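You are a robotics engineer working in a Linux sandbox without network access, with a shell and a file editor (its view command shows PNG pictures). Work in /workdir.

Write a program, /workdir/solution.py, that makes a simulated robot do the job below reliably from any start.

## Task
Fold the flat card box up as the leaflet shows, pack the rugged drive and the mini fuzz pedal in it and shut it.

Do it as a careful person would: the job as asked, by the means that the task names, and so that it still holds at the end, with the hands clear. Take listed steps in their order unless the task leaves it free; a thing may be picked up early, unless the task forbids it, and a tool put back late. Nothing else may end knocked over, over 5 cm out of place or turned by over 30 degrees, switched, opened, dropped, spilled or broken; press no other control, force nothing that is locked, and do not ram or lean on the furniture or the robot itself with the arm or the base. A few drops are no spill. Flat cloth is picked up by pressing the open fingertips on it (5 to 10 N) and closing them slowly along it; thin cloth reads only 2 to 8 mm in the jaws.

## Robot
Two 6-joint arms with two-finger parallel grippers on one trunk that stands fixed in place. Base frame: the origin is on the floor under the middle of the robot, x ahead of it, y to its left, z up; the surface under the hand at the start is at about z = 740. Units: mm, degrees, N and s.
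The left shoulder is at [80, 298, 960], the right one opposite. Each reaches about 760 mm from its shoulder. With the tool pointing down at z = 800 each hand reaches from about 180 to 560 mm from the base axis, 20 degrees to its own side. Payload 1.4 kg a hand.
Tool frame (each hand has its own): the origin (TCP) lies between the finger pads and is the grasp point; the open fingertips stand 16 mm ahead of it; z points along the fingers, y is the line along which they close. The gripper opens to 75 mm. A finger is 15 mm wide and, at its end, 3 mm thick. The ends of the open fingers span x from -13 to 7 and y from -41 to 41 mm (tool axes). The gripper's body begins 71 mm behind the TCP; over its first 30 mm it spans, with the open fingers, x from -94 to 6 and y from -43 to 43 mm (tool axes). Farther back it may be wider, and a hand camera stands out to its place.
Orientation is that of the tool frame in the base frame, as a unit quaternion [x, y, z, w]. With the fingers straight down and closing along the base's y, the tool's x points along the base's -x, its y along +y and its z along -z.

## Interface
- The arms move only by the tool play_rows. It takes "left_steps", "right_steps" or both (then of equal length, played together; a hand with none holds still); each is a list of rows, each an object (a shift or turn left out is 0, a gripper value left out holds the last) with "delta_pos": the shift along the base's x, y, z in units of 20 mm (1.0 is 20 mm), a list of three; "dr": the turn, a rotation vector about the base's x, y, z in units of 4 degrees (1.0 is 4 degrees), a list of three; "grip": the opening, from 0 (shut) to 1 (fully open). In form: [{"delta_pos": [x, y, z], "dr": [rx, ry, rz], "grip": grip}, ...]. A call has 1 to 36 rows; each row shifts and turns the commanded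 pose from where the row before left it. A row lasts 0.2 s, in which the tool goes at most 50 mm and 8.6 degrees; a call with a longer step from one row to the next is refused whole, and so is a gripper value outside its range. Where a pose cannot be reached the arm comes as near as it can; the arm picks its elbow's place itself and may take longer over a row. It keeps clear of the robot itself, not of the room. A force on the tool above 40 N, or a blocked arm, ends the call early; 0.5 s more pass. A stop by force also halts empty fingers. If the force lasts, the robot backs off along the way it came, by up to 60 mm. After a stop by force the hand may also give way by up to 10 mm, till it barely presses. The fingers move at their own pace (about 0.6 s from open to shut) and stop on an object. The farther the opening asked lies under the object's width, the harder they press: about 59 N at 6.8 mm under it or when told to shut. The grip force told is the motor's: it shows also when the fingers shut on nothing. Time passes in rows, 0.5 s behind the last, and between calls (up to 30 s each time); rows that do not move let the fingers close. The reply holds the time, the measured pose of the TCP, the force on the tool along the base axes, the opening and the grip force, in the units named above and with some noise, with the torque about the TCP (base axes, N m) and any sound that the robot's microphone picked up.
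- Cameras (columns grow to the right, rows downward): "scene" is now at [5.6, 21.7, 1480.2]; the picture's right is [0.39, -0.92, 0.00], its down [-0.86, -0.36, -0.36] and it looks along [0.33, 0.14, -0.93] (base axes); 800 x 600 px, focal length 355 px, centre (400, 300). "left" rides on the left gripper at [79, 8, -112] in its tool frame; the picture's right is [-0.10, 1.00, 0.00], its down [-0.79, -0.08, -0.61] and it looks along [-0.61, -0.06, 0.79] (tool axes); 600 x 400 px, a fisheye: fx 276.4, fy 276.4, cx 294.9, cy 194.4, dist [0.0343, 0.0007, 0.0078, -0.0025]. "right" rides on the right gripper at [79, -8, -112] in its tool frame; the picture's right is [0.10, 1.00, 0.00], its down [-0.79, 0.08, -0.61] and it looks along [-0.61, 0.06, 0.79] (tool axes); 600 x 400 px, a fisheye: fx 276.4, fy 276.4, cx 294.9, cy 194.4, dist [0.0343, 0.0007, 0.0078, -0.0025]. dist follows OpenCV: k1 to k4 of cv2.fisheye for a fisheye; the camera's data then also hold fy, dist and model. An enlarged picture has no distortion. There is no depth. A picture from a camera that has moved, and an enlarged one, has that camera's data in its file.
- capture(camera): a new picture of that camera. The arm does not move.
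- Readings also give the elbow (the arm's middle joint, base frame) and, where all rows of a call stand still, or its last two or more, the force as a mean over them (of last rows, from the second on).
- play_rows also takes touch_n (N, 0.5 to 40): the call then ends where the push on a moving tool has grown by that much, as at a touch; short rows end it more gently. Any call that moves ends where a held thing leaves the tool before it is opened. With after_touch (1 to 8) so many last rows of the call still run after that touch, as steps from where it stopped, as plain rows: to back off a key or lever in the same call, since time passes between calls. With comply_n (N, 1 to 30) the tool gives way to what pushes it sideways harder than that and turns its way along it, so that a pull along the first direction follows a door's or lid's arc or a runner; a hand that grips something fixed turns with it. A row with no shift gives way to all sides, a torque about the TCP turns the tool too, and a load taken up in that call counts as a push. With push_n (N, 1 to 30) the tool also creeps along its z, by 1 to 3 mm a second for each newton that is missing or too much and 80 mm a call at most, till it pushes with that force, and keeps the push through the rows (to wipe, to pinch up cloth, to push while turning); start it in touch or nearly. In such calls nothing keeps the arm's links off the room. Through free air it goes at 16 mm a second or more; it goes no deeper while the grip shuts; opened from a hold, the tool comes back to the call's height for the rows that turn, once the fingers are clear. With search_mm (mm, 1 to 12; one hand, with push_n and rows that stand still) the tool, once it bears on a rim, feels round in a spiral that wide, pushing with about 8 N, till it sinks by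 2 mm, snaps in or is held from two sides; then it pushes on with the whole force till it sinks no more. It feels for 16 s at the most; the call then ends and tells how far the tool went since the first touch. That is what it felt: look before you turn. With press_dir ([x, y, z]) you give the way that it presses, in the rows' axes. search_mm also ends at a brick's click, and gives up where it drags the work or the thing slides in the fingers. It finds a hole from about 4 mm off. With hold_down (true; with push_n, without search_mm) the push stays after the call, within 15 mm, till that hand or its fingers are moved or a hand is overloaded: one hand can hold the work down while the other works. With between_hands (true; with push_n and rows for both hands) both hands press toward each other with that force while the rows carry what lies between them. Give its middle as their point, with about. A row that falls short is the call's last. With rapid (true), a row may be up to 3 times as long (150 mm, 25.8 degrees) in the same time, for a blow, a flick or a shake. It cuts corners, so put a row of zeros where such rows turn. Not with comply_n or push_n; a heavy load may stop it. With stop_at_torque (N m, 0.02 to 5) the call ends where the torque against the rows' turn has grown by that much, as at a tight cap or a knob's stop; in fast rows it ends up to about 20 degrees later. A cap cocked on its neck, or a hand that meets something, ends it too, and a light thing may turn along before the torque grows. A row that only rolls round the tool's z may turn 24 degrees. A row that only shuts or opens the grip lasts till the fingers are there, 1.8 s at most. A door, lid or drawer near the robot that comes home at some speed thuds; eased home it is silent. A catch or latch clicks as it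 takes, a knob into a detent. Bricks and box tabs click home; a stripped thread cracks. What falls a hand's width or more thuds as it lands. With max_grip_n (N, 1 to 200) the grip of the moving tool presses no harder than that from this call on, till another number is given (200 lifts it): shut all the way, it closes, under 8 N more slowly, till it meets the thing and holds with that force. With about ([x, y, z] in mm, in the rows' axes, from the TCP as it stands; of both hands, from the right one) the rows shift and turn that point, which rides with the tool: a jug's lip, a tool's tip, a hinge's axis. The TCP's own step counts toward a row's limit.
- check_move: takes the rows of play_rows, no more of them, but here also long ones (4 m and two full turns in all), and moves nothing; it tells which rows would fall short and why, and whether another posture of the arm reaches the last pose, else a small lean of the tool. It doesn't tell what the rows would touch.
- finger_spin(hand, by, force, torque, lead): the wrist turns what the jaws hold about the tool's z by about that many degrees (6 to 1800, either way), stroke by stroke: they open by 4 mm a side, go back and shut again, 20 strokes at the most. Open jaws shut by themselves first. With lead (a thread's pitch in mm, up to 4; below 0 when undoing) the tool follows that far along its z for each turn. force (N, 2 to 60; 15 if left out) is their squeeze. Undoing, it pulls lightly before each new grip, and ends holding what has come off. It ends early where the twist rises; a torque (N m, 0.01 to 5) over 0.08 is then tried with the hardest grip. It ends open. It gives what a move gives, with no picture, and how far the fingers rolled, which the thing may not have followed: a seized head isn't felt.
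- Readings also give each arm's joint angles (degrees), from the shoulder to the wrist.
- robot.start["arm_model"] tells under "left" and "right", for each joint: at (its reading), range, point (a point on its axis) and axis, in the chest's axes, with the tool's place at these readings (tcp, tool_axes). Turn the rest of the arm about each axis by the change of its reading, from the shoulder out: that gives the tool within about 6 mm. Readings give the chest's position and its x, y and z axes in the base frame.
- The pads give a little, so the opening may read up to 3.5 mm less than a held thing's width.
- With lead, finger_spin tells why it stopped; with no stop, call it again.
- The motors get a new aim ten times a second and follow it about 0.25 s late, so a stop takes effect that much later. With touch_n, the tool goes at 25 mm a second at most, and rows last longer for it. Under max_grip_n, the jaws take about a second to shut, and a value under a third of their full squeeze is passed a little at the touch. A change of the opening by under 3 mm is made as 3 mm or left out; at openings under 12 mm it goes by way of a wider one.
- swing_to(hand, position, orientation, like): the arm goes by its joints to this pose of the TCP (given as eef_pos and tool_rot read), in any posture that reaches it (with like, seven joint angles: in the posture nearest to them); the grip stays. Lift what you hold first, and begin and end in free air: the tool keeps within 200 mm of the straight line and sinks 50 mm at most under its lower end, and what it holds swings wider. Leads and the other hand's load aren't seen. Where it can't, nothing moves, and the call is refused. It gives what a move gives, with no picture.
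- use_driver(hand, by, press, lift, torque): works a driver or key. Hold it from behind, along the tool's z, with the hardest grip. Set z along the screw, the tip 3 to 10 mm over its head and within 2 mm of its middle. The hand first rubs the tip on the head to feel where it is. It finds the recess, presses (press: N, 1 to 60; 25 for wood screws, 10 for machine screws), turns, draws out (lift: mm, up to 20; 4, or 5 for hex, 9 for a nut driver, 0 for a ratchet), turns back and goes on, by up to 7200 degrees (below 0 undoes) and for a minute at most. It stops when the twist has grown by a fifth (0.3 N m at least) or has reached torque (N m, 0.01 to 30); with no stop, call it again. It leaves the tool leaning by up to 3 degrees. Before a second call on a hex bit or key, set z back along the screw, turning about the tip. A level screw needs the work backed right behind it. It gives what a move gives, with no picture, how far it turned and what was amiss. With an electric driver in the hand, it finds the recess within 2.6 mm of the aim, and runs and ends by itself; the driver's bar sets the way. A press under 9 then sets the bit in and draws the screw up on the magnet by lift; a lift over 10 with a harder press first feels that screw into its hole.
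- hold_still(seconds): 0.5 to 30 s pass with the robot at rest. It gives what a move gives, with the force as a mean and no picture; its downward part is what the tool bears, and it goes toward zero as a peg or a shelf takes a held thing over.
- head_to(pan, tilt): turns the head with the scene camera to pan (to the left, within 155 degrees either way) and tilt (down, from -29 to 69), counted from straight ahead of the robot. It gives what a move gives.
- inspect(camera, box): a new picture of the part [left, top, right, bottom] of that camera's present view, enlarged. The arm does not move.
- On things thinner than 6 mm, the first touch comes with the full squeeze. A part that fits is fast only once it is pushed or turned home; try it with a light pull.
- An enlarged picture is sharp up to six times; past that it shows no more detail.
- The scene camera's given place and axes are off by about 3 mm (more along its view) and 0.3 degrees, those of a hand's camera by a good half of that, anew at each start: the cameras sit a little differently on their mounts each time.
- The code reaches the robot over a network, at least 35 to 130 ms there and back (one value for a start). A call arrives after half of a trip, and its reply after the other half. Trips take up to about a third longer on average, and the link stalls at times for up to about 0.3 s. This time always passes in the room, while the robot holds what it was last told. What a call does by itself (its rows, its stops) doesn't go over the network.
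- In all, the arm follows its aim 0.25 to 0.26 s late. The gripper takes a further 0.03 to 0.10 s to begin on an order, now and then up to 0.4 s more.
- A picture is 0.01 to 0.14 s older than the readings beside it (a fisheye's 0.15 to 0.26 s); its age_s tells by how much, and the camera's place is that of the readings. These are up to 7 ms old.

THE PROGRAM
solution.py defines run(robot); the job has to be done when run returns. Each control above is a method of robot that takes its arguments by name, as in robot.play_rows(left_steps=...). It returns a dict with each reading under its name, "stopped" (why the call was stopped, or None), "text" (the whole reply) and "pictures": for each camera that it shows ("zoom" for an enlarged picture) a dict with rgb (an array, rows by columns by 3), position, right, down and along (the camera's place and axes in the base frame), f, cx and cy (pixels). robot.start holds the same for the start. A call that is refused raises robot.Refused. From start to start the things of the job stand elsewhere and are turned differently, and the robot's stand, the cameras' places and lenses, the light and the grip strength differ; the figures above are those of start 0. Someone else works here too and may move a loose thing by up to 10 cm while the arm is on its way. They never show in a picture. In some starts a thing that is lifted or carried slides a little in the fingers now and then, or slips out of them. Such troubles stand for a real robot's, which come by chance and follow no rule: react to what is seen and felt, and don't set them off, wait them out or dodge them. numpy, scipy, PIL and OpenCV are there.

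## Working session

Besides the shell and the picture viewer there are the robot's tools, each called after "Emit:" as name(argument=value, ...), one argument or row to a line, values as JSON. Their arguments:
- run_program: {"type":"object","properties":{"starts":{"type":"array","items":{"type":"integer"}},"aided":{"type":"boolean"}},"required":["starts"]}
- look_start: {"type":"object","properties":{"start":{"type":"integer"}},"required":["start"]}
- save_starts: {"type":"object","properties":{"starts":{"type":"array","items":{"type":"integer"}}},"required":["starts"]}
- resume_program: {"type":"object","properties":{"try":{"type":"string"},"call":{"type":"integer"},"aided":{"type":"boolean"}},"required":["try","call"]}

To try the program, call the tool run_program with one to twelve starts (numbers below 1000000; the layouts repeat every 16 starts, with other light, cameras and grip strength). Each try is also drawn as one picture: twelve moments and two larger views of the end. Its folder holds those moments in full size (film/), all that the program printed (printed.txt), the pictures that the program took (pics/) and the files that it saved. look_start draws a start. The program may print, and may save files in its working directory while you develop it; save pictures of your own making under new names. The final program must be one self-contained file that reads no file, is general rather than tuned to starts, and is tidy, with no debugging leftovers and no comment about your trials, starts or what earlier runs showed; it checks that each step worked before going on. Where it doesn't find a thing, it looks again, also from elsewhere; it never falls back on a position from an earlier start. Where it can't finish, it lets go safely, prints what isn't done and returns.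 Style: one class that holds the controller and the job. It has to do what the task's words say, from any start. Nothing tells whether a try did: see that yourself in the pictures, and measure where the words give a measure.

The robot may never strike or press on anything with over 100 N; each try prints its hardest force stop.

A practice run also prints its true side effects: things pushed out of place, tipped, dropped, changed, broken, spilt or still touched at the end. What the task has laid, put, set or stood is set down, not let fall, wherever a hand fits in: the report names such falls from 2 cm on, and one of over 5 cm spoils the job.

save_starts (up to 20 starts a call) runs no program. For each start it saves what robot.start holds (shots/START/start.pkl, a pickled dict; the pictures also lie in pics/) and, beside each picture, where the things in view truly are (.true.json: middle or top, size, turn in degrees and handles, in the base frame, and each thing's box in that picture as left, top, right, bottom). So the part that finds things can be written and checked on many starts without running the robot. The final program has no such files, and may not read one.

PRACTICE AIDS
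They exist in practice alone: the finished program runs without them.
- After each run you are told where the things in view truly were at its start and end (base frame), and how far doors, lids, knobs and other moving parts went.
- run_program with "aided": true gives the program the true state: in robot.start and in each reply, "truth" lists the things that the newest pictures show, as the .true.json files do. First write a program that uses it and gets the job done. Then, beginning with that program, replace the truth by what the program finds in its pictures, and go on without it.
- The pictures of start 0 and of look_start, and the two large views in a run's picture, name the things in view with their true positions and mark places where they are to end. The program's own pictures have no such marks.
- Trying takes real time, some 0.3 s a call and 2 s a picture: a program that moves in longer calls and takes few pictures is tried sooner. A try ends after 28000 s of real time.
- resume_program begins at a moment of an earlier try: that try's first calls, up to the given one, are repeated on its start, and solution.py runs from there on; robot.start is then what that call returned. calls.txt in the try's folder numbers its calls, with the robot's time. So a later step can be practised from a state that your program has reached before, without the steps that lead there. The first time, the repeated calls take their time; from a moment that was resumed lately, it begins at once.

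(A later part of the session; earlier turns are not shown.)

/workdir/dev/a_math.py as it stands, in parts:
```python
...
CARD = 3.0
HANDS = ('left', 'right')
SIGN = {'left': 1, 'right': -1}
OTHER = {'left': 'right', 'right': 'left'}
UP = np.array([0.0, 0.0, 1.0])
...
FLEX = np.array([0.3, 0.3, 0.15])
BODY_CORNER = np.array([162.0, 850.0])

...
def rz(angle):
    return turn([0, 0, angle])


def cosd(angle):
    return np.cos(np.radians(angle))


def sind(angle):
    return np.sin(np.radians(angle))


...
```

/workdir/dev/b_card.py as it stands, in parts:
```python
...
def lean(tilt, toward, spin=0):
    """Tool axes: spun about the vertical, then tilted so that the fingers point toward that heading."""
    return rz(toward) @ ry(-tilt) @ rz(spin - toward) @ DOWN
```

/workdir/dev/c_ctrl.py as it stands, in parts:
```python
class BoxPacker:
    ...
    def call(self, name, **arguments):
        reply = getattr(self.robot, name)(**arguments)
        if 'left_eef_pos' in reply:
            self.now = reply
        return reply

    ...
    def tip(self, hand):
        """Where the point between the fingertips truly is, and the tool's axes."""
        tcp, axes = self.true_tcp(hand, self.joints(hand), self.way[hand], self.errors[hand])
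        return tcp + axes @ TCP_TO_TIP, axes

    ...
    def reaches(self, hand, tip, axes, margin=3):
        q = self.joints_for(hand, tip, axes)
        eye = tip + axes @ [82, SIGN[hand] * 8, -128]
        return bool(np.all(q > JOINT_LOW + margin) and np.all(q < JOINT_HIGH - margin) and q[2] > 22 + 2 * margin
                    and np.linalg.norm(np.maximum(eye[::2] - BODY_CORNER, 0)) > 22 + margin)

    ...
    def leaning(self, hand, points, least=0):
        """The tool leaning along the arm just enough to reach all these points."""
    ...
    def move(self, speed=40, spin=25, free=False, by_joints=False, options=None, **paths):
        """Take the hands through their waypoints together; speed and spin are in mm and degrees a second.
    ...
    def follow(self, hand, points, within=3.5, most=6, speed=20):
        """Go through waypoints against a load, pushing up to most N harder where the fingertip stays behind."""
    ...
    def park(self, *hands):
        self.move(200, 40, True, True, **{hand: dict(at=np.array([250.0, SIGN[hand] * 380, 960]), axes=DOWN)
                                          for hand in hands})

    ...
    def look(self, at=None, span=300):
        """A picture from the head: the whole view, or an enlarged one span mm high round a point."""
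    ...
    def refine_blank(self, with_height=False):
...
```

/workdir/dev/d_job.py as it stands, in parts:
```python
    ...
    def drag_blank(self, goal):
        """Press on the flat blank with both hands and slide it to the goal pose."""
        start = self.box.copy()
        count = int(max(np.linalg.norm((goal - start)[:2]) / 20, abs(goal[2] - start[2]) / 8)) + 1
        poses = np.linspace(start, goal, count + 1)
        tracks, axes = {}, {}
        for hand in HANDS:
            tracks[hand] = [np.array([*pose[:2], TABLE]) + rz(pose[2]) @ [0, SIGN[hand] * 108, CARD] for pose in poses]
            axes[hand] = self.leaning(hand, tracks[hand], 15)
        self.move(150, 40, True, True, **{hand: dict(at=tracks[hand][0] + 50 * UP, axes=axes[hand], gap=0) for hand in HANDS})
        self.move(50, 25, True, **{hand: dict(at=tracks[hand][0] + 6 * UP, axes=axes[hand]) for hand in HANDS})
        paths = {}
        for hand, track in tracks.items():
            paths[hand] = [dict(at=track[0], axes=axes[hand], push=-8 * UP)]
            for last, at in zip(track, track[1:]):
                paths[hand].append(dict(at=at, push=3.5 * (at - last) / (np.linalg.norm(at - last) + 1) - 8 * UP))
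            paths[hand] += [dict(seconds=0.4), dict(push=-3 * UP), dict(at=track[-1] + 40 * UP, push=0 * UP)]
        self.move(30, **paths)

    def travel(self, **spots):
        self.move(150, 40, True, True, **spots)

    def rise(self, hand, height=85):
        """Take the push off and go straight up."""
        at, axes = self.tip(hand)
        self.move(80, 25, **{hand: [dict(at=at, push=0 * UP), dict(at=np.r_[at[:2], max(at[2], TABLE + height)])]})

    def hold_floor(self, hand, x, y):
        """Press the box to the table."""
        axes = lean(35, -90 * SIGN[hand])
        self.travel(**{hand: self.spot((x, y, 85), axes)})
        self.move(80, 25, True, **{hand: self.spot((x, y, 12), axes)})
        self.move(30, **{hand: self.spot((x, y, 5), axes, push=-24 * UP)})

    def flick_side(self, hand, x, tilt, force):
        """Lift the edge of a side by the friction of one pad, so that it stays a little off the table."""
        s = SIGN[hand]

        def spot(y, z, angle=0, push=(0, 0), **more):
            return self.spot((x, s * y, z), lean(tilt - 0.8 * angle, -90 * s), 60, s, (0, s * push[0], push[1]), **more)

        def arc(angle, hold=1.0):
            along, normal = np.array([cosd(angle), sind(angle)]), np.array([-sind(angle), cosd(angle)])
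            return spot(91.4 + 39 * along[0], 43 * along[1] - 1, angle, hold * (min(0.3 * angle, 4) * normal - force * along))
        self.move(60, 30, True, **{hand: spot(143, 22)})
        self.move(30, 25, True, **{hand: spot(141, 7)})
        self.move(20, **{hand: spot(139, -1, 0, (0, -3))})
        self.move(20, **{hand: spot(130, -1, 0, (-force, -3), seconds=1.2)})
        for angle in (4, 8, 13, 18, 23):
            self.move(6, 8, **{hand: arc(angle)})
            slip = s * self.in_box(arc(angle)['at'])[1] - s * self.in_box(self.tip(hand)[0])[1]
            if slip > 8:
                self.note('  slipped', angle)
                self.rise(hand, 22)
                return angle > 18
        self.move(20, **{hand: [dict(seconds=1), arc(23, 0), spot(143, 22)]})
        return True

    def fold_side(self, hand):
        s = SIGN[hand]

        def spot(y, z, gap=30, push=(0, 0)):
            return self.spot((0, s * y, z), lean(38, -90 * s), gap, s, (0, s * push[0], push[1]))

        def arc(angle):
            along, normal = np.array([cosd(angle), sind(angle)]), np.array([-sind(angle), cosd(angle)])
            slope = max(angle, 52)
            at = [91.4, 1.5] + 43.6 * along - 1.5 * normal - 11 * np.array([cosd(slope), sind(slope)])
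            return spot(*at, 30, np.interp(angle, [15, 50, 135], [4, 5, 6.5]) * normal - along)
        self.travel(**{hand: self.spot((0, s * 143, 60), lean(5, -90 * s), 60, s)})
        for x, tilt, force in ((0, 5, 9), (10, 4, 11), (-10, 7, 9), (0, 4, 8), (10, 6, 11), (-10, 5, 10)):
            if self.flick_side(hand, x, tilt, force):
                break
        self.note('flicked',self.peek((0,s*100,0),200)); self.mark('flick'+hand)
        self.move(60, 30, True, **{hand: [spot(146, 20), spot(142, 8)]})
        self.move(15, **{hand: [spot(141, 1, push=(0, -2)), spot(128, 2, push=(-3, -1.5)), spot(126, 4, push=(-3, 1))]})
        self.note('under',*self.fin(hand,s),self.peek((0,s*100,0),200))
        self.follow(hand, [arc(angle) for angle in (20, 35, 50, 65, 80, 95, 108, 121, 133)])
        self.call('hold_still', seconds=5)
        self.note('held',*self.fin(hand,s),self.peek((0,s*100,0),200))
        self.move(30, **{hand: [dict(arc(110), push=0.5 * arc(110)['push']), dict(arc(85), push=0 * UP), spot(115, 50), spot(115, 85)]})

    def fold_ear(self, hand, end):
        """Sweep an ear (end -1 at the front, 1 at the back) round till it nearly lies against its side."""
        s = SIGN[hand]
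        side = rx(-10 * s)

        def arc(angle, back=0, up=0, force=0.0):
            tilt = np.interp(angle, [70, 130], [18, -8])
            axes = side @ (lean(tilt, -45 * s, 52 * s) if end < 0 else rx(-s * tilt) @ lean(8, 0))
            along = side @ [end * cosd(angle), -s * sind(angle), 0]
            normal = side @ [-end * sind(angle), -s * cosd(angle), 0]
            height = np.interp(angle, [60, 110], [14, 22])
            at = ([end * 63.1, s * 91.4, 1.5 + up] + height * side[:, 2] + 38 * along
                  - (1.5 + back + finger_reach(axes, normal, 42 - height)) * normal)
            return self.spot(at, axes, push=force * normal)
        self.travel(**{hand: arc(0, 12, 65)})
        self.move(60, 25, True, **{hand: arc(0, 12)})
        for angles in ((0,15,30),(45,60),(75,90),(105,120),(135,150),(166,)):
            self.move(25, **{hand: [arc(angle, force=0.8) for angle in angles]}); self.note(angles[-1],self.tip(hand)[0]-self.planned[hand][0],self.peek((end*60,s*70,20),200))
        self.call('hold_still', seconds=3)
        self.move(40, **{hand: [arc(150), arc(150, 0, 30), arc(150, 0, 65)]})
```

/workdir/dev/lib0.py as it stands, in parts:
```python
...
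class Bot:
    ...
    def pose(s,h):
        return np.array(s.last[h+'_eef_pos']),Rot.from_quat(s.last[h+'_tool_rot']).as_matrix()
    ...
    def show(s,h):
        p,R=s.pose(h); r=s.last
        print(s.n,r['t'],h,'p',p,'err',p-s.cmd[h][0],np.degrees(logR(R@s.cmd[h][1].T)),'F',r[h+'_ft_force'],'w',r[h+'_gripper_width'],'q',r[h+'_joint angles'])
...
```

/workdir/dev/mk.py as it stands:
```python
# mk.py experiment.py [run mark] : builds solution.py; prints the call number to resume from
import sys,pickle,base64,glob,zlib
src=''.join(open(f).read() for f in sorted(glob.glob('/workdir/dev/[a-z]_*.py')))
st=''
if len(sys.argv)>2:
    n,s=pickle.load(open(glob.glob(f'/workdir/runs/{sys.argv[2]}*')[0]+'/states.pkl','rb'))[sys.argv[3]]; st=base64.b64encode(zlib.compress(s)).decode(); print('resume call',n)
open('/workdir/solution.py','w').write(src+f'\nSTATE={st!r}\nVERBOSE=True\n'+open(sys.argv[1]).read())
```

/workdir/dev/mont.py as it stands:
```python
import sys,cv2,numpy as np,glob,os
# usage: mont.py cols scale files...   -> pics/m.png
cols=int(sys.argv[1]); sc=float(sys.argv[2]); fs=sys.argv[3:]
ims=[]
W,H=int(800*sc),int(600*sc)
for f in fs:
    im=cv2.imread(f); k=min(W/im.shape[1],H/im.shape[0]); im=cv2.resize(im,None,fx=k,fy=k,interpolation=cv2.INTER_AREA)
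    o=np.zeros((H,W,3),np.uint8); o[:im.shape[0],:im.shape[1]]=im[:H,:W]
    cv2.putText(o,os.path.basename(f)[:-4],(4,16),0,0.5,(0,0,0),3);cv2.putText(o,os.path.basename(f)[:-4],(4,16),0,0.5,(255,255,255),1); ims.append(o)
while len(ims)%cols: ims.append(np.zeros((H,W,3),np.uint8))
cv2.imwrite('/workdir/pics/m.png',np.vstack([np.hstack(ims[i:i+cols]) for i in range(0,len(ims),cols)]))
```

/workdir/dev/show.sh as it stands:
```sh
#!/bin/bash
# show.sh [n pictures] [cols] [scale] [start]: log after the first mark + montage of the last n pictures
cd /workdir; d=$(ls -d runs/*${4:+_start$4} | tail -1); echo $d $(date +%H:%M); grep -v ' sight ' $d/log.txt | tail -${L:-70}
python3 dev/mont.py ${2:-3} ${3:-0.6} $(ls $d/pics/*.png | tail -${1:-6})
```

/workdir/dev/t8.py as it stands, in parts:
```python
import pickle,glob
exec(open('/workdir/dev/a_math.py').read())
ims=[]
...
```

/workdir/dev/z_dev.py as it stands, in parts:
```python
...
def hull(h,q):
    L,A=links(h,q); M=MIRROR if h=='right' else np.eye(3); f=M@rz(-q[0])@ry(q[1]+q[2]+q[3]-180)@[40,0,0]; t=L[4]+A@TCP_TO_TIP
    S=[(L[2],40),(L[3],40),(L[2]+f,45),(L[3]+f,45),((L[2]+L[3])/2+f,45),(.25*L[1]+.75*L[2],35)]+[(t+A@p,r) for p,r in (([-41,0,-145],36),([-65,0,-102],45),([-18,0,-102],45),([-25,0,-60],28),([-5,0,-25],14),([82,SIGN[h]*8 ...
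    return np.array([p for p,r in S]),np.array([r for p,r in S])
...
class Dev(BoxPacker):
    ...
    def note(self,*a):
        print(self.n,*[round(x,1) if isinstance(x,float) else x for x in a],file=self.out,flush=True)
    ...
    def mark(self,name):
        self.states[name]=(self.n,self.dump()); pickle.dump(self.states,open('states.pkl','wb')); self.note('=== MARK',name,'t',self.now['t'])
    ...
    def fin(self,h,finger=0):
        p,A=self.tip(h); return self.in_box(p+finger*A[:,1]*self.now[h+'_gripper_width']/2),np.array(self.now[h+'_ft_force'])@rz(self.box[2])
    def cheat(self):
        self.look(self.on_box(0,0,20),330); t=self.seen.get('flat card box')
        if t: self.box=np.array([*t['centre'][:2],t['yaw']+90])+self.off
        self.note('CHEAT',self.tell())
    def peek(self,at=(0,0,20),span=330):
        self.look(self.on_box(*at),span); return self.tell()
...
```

```bash
cd /workdir
python3 - <<'E'
p='/workdir/dev/d_job.py'; s=open(p).read()
s=s.replace("def hold_floor(self, hand, x, y):","def hold_floor(self, hand, x, y, tilt=35):").replace("axes = lean(35, -90 * SIGN[hand])","axes = lean(tilt, -90 * SIGN[hand])")
a=s.index("    def flick_side"); b=s.index("    def fold_side")
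s=s[:a]+'''    def flick(self, hand, crease, inward, length, lift):
        """Lift a flat panel's edge by the friction of one pad, so that it stays a little off the table.

        The edge lies length mm from the point on the crease; inward is the heading from the edge to the crease."""
        s = SIGN[hand]
        out = -np.array([cosd(inward), sind(inward), 0])
        spin, finger = (0, s) if inward else (-90 * s, -s)

        def spot(beyond, up, angle=0, push=(0, 0), **more):
            along, normal = cosd(angle) * out + sind(angle) * UP, cosd(angle) * UP - sind(angle) * out
            return self.spot([*crease, up] + shift * np.cross(UP, out) + (length + beyond) * along,
                             lean(tilt - 0.8 * angle, inward, spin), 60, finger, push[1] * normal - push[0] * along, **more)
        shift, tilt = 0, 5
        self.travel(**{hand: spot(8, 70)})
        for shift, tilt, force in ((0, 5, 9), (6, 4, 11), (-6, 7, 9), (0, 4, 8), (6, 6, 11), (-6, 5, 10)):
            self.move(60, 30, True, **{hand: spot(8, 22)})
            self.move(30, 25, True, **{hand: spot(6, 7)})
            self.move(20, **{hand: spot(4, -1, push=(0, -3))})
            self.move(20, **{hand: spot(-5, -1, push=(force, -3), seconds=1.2)})
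            for angle in lift * np.array([0.15, 0.33, 0.55, 0.78, 1]):
                point = spot(-4.5, -1, angle, (force, min(14 * angle, 175) / length))
                self.move(8, 8, **{hand: point})
                if (point['at'] - self.tip(hand)[0]) @ rz(self.box[2]) @ out > 10:
                    self.note('  slipped', angle)
                    self.rise(hand, 22)
                    break
            else:
                self.note('lifted',self.peek())
                self.move(20, **{hand: [dict(seconds=1), dict(point, push=0 * UP), spot(10, 2, lift)]})
                return True
        return False

'''+s[b:]
a=s.index("        self.travel(**{hand: self.spot((0, s * 143, 60)"); b=s.index("        self.note('flicked'")
s=s[:a]+"        self.flick(hand, (0, s * 91.4), -90 * s, 43.6, 26)\n"+s[b:]
s+='''
    def fold_front(self, hand):
        s = SIGN[hand]

        def spot(x, z, tilt, gap, far=False, push=(0, 0), **more):
            return self.spot((x, s * 50, z), lean(tilt, 0, -90 * s), gap, s if far else -s, (push[0], 0, push[1]), **more)

        def arc(front, top, inner, tilt, gap, force, far=False):
            angles = np.cumsum([front, top, inner])
            ways = np.c_[-cosd(angles), sind(angles)]
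            normal = np.array([sind(angles[2]), cosd(angles[2])])
            slope = max(angles[2], 90 - tilt)
            at = [-66.6, 1.5] + [43.2, 6.6, 44.3] @ ways - 1.5 * normal - 12 * np.array([-cosd(slope), sind(slope)])
            return spot(*at, tilt, gap, far, force * normal - np.interp(angles[2], [30, 70], [3, 0.5]) * ways[2])
        if not getattr(self,'flicked',0):
            self.flick(hand, (-66.6, s * 50), 0, 94.1, 29); self.flicked=1
        self.note('flicked',self.peek()); self.mark('flickfront')
        self.move(60, 30, True, **{hand: [spot(-172, 30, 15, 40), spot(-169, 4, 15, 40)]})
        self.move(15, **{hand: spot(-158, 3, 15, 40, push=(3, 0))})
        self.note('under',*self.fin(hand,-s),self.peek())
        for a in ((15,4,3,15,40,2.5),(25,7,5,20,35,3.5),(38,8,6,25,30,3.7),(50,8,6,30,30,3.7),(63,8,6,30,30,3.7),(76,8,6,30,30,3.7),(88,10,7,30,30,4),(90,25,15,30,30,7),(90,45,18,30,30,7.5),(90,62,20,15,15,7.5)):
            self.follow(hand,[arc(*a)]); self.note(a,self.peek((-70,20,30),250))
        self.mark('over')
'''
open(p,'w').write(s)
E
cat > dev/e10.py <<'E'
def experiment(d):
    global VERBOSE
    VERBOSE=False
    d.rise('right'); d.hold_floor('right',15,-15,25); d.cheat(); d.mark('held')
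    d.fold_front('left')
E
python3 dev/mk.py dev/e10.py 031 ears
```

```text
resume call 224
```

Emit:
resume_program(
  try="031_start12",
  call=224,
  aided=true,
)

```text
start 12: the program ran to its end; ended at 346 s after 19 calls; force stops 0; side effects: post box is still touched; post box right back ear is still touched; picture: runs/032_start12/film.png
truly, at the start (base frame, mm): flat card box middle [441.0, 22.0, 741.0], turned -90.0 degrees; rugged drive middle [571.0, -219.0, 749.0], turned 153.0 degrees; flat card box inside top [443.0, 22.0, 743.0], turned -90.0 degrees; mini fuzz pedal middle [374.0, -228.0, 756.0], turned 29.0 degrees; flat card box inner wall middle [303.0, 22.0, 741.0], turned to -0.0 degrees (shut 90.0, open 0.0); flat card box wall top middle [328.0, 22.0, 741.0], turned to -0.0 degrees (shut 90.0, open 0.0); cleaner bottle cap middle [341.0, -470.0, 748.0], turned 90.0 degrees; flat card box front wall middle [353.0, 22.0, 741.0], turned to -0.0 degrees (shut 90.0, open 0.0); flat card box left front ear middle [350.0, 135.0, 741.0], turned to -0.0 degrees (shut 90.0, open 0.0); flat card box right front ear middle [351.0, -91.0, 741.0], turned to -0.0 degrees (shut 90.0, open 0.0); flat card box left side middle [441.0, 135.0, 741.0], turned to 0.0 degrees (shut 90.0, open 0.0); flat card box right side middle [441.0, -91.0, 741.0], turned to 0.0 degrees (shut 90.0, open 0.0); duster middle [486.0, -394.0, 756.0], its own corners [[472.0, -278.0, 742.0], [413.0, -367.0, 741.0], [402.0, -487.0, 741.0], [553.0, -401.0, 741.0]], 29% lying open; flat card box back wall middle [529.0, 22.0, 741.0], turned to -0.0 degrees (shut 90.0, open 0.0); flat card box left back ear middle [528.0, 135.0, 741.0], turned to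 0.0 degrees (shut 90.0, open 0.0); flat card box right back ear middle [529.0, -91.0, 741.0], turned to 0.0 degrees (shut 90.0, open 0.0)
truly, at the end (base frame, mm): flat card box middle [395.0, 68.0, 741.0], turned -92.0 degrees; rugged drive middle [571.0, -219.0, 749.0], turned 153.0 degrees; flat card box inside top [397.0, 68.0, 743.0], turned -92.0 degrees; mini fuzz pedal middle [374.0, -228.0, 756.0], turned 29.0 degrees; flat card box right back ear middle [455.0, -6.0, 767.0], turned to 93.8 degrees (shut 90.0, open 0.0); flat card box right side middle [392.0, -28.0, 763.0], turned to 79.3 degrees (shut 90.0, open 0.0); flat card box inner wall middle [258.0, 72.0, 741.0], turned to -0.6 degrees (shut 90.0, open 0.0); flat card box right front ear middle [330.0, 1.0, 768.0], turned to 90.8 degrees (shut 90.0, open 0.0); flat card box back wall middle [484.0, 65.0, 741.0], turned to 0.1 degrees (shut 90.0, open 0.0); flat card box wall top middle [282.0, 71.0, 741.0], turned to -0.7 degrees (shut 90.0, open 0.0); flat card box front wall middle [307.0, 70.0, 742.0], turned to 0.0 degrees (shut 90.0, open 0.0); flat card box left front ear middle [335.0, 140.0, 769.0], turned to 90.2 degrees (shut 90.0, open 0.0); flat card box left back ear middle [458.0, 139.0, 768.0], turned to 97.1 degrees (shut 90.0, open 0.0); flat card box left side middle [399.0, 164.0, 762.0], turned to 75.7 degrees (shut 90.0, open 0.0); flat card box lid middle [567.0, 62.0, 742.0], turned to -0.1 degrees (shut 90.0, open 0.0); flat card box right lid wing middle [566.0, -41.0, 742.0], turned to 0.0 degrees (shut 90.0, open 0.0)
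truly, parts that move: flat card box inner wall turns from 90 (shut) to 0 (open) degrees: -0 at the start, -0.8 to 10.7 on the way, -0.6 at the end; flat card box wall top turns from 90 (shut) to 0 (open) degrees: -0 at the start, -1 to 11.9 on the way, -0.7 at the end; flat card box front wall turns from 90 (shut) to 0 (open) degrees: -0 at the start, -0 to 11.8 on the way, 0 at the end; flat card box left front ear turns from 90 (shut) to 0 (open) degrees: -0 at the start, -0 to 157.6 on the way, 90.2 at the end; flat card box right front ear turns from 90 (shut) to 0 (open) degrees: -0 at the start, -1.3 to 159 on the way, 90.8 at the end; flat card box left side turns from 90 (shut) to 0 (open) degrees: 0 at the start, 0 to 89.6 on the way, 75.7 at the end; flat card box right side turns from 90 (shut) to 0 (open) degrees: 0 at the start, 0 to 92.9 on the way, 79.3 at the end; flat card box back wall turns from 90 (shut) to 0 (open) degrees: -0 at the start, -0 to 0.2 on the way, 0.1 at the end
EXC
```

```bash
cd /workdir && L=90 dev/show.sh 12 4 0.45
```

```text
runs/032_start12 05:27
229 CHEAT lb=97 lf=90 ls=76 rb=95 rf=91 rs=80 box=[393, 68, 741],-1,t0
229 === MARK held t 323.6
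235 CLEAR (10, 7, 11)
236 CLEAR (5, 7, 11)
237 CLEAR (1, 7, 11)
238 CLEAR (-1, 7, 11)
240 lifted F=12 I=11 lb=97 lf=90 ls=76 rb=94 rf=91 rs=79 T=12 box=[395, 68, 741],-2,t0
240 CLEAR (-1, 7, 11)
242 flicked I=-1 lb=97 lf=90 ls=76 rb=94 rf=91 rs=79 T=-1 box=[395, 68, 741],-2,t0
242 === MARK flickfront t 344.3
243 TEXT ["left hand out of reach, approached as far as the arm can: row 7 (row 7: the arm would meet the robot's body; short by 17.0 mm and 2.0 degrees)"]
243 EXC [('experiment', 758), ('fold_front', 672), ('move', 721), ('move', 324), ('play', 693), ('play', 366), ('call', 713)] RuntimeError('short row')
243 === MARK end t 346.4
```

View /workdir/pics/m.png

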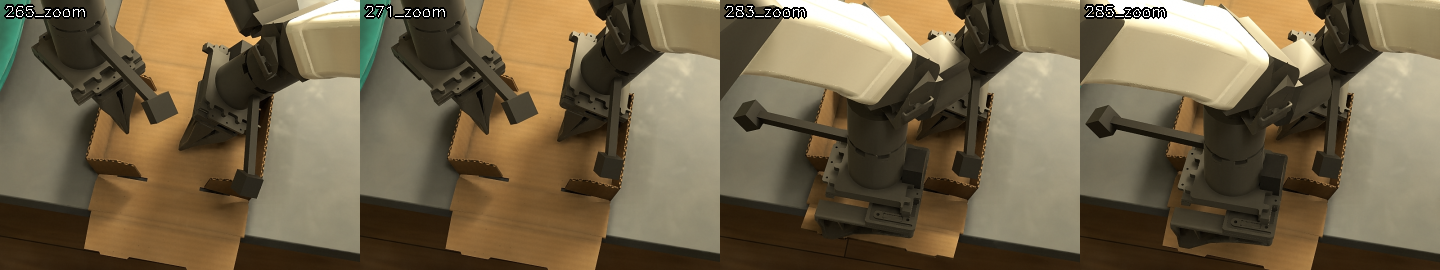

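```bash
cd /workdir && python3 - <<'E'
p='/workdir/dev/c_ctrl.py'; s=open(p).read()
s=s.replace("""        eye = tip + axes @ [82, SIGN[hand] * 8, -128]
""","""        hull = tip + HAND_HULL[:, :3] * [1, SIGN[hand], 1] @ axes.T
""").replace("""np.linalg.norm(np.maximum(eye[::2] - BODY_CORNER, 0)) > 22 + margin)""","""np.all(np.linalg.norm(np.maximum(hull[:, ::2] - BODY_CORNER, 0), axis=1) > HAND_HULL[:, 3] + margin))""")
open(p,'w').write(s)
p='/workdir/dev/a_math.py'; s=open(p).read()
s=s.replace("BODY_CORNER =","HAND_HULL = np.array([[82, 8, -128, 22], [-41, 0, -182, 50], [-10, 0, -105, 42], [-75, 0, -105, 42]])\nBODY_CORNER =")
open(p,'w').write(s)
p='/workdir/dev/d_job.py'; s=open(p).read()
s=s.replace("y, tilt=35):","y, tilt=35, spin=0):").replace("axes = lean(tilt, -90 * SIGN[hand])","axes = lean(tilt, -90 * SIGN[hand], -spin * SIGN[hand])")
s=s.replace("spin, finger = (0, s) if inward else (-90 * s, -s)","spin, finger, gap = (0, s, 60) if inward else (-90 * s, -s, 70)").replace("inward, spin), 60, finger","inward, spin), gap, finger")
s=s.replace("min(14 * angle, 175) / length","min(14 * angle, 120 + 1.25 * length) / length").replace("(-66.6, s * 50), 0, 94.1, 29","(-66.6, s * 57), 0, 94.1, 34")
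s=s.replace("[spot(-172, 30, 15, 40), spot(-169, 4, 15, 40)]","[spot(-168, 40, 10, 75), spot(-168, 8, 10, 75)]").replace("spot(-158, 3, 15, 40, push=(3, 0))","[spot(-167, -5, 10, 75), spot(-157, -5, 10, 75, push=(5, 0), seconds=1)]")
s=s.replace("((15,4,3,15,40,2.5),(25,7,5,20,35,3.5),(38,8,6,25,30,3.7),(50,8,6,30,30,3.7)","((7,5,4,10,75,1.5),(15,9,8,12,75,2.8),(25,10,9,15,70,3.5),(38,10,9,20,60,3.7),(50,10,9,25,45,3.7)").replace("np.interp(angles[2], [30, 70], [3, 0.5])","np.interp(angles[2], [40, 80], [4, 0.5])")
s=s.replace("rz(pose[2]) @ [0, SIGN[hand] * 108, CARD]","rz(pose[2]) @ [35, SIGN[hand] * 108, CARD]").replace("self.leaning(hand, tracks[hand], 15)","self.leaning(hand, tracks[hand], 5)")
a=s.index("        for angles in ((0,15,30)"); b=s.index("        self.move(40, **{hand: [arc(150)")
s=s[:a]+"        self.move(25, **{hand: [arc(angle, force=0.8) for angle in np.linspace(0, 168 - 3 * end, 12)]})\n        self.call('hold_still', seconds=4)\n"+s[b:]
s=s.replace("        self.note('under',*self.fin(hand,s),self.peek((0,s*100,0),200))\n","")
open(p,'w').write(s)
p='/workdir/dev/show.sh'; s=open(p).read()
s=s.replace("grep -v ' sight '","grep -Ev \" sight |${X:-zzzz}\"")
open(p,'w').write(s)
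E
cat > dev/e11.py <<'E'
def experiment(d):
    global VERBOSE
    VERBOSE=False
    goal=np.array([385,85,0.])
    for k in range(3):
        d.drag_blank(goal); d.park(*HANDS); d.look(); t=d.truth['flat card box']; d.box=np.array([*t['centre'][:2],t['yaw']+90])+d.off
        d.note(d.refine_blank(),d.box)
        if np.all(abs(d.box-goal)<[8,8,3]): break
    d.mark('placed')
    for h in HANDS:
        s=SIGN[h]; o=OTHER[h]
        d.hold_floor(o,0,10*s)
        d.fold_side(h)
        if s>0: d.rise(o); d.park(o)
    d.cheat(); d.mark('sides')
    for end in (-1,1): d.fold_ear('right',end)
    d.rise('left'); d.park('left'); d.hold_floor('right',10,-10,30,45); d.cheat()
    for end in (1,-1): d.fold_ear('left',end)
    d.cheat(); d.mark('ears')
    d.fold_front('left')
E
python3 dev/mk.py dev/e11.py 022_start13 cal
```

```text
resume call 55
```

Emit:
resume_program(
  try="022_start13",
  call=55,
  aided=true,
)

```text
start 13: the program ran to its end; ended at 144 s after 31 calls; force stops 0; side effects: post box is still touched; picture: runs/033_start13/film.png
truly, at the start (base frame, mm): flat card box middle [332.0, 72.0, 741.0], turned -71.0 degrees; rugged drive middle [481.0, -154.0, 749.0], turned -56.0 degrees; flat card box inside top [333.0, 72.0, 743.0], turned -71.0 degrees; mini fuzz pedal middle [343.0, -172.0, 756.0], turned 107.0 degrees; flat card box left side middle [296.0, 179.0, 741.0], turned to 0.0 degrees (shut 90.0, open 0.0); flat card box back wall middle [415.0, 100.0, 741.0], turned to -0.0 degrees (shut 90.0, open 0.0); flat card box front wall middle [248.0, 43.0, 741.0], turned to -0.0 degrees (shut 90.0, open 0.0); flat card box left back ear middle [379.0, 207.0, 741.0], turned to 0.0 degrees (shut 90.0, open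 0.0); flat card box left front ear middle [210.0, 150.0, 741.0], turned to -0.0 degrees (shut 90.0, open 0.0); flat card box wall top middle [225.0, 35.0, 741.0], turned to -0.0 degrees (shut 90.0, open 0.0); flat card box inner wall middle [202.0, 27.0, 741.0], turned to -0.0 degrees (shut 90.0, open 0.0); flat card box right side middle [368.0, -36.0, 741.0], turned to 0.0 degrees (shut 90.0, open 0.0); flat card box lid middle [494.0, 126.0, 741.0], turned to -0.0 degrees (shut 90.0, open 0.0); flat card box right back ear middle [451.0, -7.0, 741.0], turned to 0.0 degrees (shut 90.0, open 0.0); flat card box right front ear middle [283.0, -64.0, 741.0], turned to 0.0 degrees (shut 90.0, open 0.0); flat card box left lid wing middle [464.0, 225.0, 741.0], turned to 0.0 degrees (shut 90.0, open 0.0)
truly, at the end (base frame, mm): flat card box middle [377.0, 80.0, 741.0], turned -86.0 degrees; rugged drive middle [481.0, -154.0, 749.0], turned -56.0 degrees; flat card box inside top [378.0, 80.0, 743.0], turned -86.0 degrees; mini fuzz pedal middle [343.0, -172.0, 756.0], turned 107.0 degrees; flat card box left side middle [369.0, 193.0, 741.0], turned to 0.0 degrees (shut 90.0, open 0.0); flat card box front wall middle [289.0, 74.0, 742.0], turned to 0.0 degrees (shut 90.0, open 0.0); flat card box back wall middle [465.0, 87.0, 741.0], turned to 0.1 degrees (shut 90.0, open 0.0); flat card box left back ear middle [456.0, 199.0, 742.0], turned to 0.2 degrees (shut 90.0, open 0.0); flat card box wall top middle [264.0, 72.0, 742.0], turned to -0.0 degrees (shut 90.0, open 0.0); flat card box right side middle [385.0, -33.0, 742.0], turned to 0.2 degrees (shut 90.0, open 0.0); flat card box left front ear middle [279.0, 187.0, 742.0], turned to 0.1 degrees (shut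 90.0, open 0.0); flat card box inner wall middle [239.0, 70.0, 742.0], turned to -0.0 degrees (shut 90.0, open 0.0); flat card box right front ear middle [295.0, -39.0, 742.0], turned to 0.1 degrees (shut 90.0, open 0.0); flat card box right back ear middle [472.0, -26.0, 742.0], turned to 0.3 degrees (shut 90.0, open 0.0); flat card box left lid wing middle [543.0, 195.0, 742.0], turned to 0.0 degrees (shut 90.0, open 0.0); flat card box lid middle [548.0, 92.0, 742.0], turned to -0.0 degrees (shut 90.0, open 0.0)
truly, parts that move: flat card box left side turns from 90 (shut) to 0 (open) degrees: 0 at the start, 0 to 14.7 on the way, 0 at the end; flat card box back wall turns from 90 (shut) to 0 (open) degrees: -0 at the start, -0 to 0.1 on the way, 0.1 at the end; flat card box front wall turns from 90 (shut) to 0 (open) degrees: -0 at the start, -0 to -0 on the way, 0 at the end; flat card box left back ear turns from 90 (shut) to 0 (open) degrees: 0 at the start, 0 to 0.2 on the way, 0.2 at the end; flat card box left front ear turns from 90 (shut) to 0 (open) degrees: -0 at the start, -0 to 0.2 on the way, 0.1 at the end; flat card box wall top turns from 90 (shut) to 0 (open) degrees: -0 at the start, -0 to -0 on the way, -0 at the end; flat card box inner wall turns from 90 (shut) to 0 (open) degrees: -0 at the start, -0 to -0 on the way, -0 at the end; flat card box right side turns from 90 (shut) to 0 (open) degrees: 0 at the start, 0 to 0.2 on the way, 0.2 at the end
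EXC
```

```bash
cd /workdir && L=90 dev/show.sh 12 4 0.45
```

```text
runs/033_start13 05:31
61 True [372.8  77.5   6.9]
67 True [376.9  80.1   4.9]
73 True [377.5  80.5   4.6]
73 === MARK placed t 121.5
85   slipped 20.3
85 CLEAR (-20, 3, 3)
86 TEXT ['the left forearm leant on something, up to 9 N']
86 EXC [('experiment', 765), ('fold_side', 626), ('flick', 607), ('rise', 574), ('move', 720), ('move', 325), ('play', 692), ('play', 367), ('call', 712)] RuntimeError('short row')
86 === MARK end t 144.4
```

```bash
cd /workdir && ls && ls dev
```

```text
dev
pics
runs
shots
solution.py
start0
a_math.py
b_card.py
box0.py
c_ctrl.py
cal4.pkl
chk2.pkl
d_job.py
e1.py
e10.py
e11.py
e2.py
e3.py
e4.py
e5.py
e6.py
e7.py
e8.py
e9.py
lib0.py
mk.py
mont.py
show.sh
t1.py
t10.py
t11.py
t2.py
t3.py
t4.py
t5.py
t6.py
t7.py
t8.py
t9.py
z_dev.py
```

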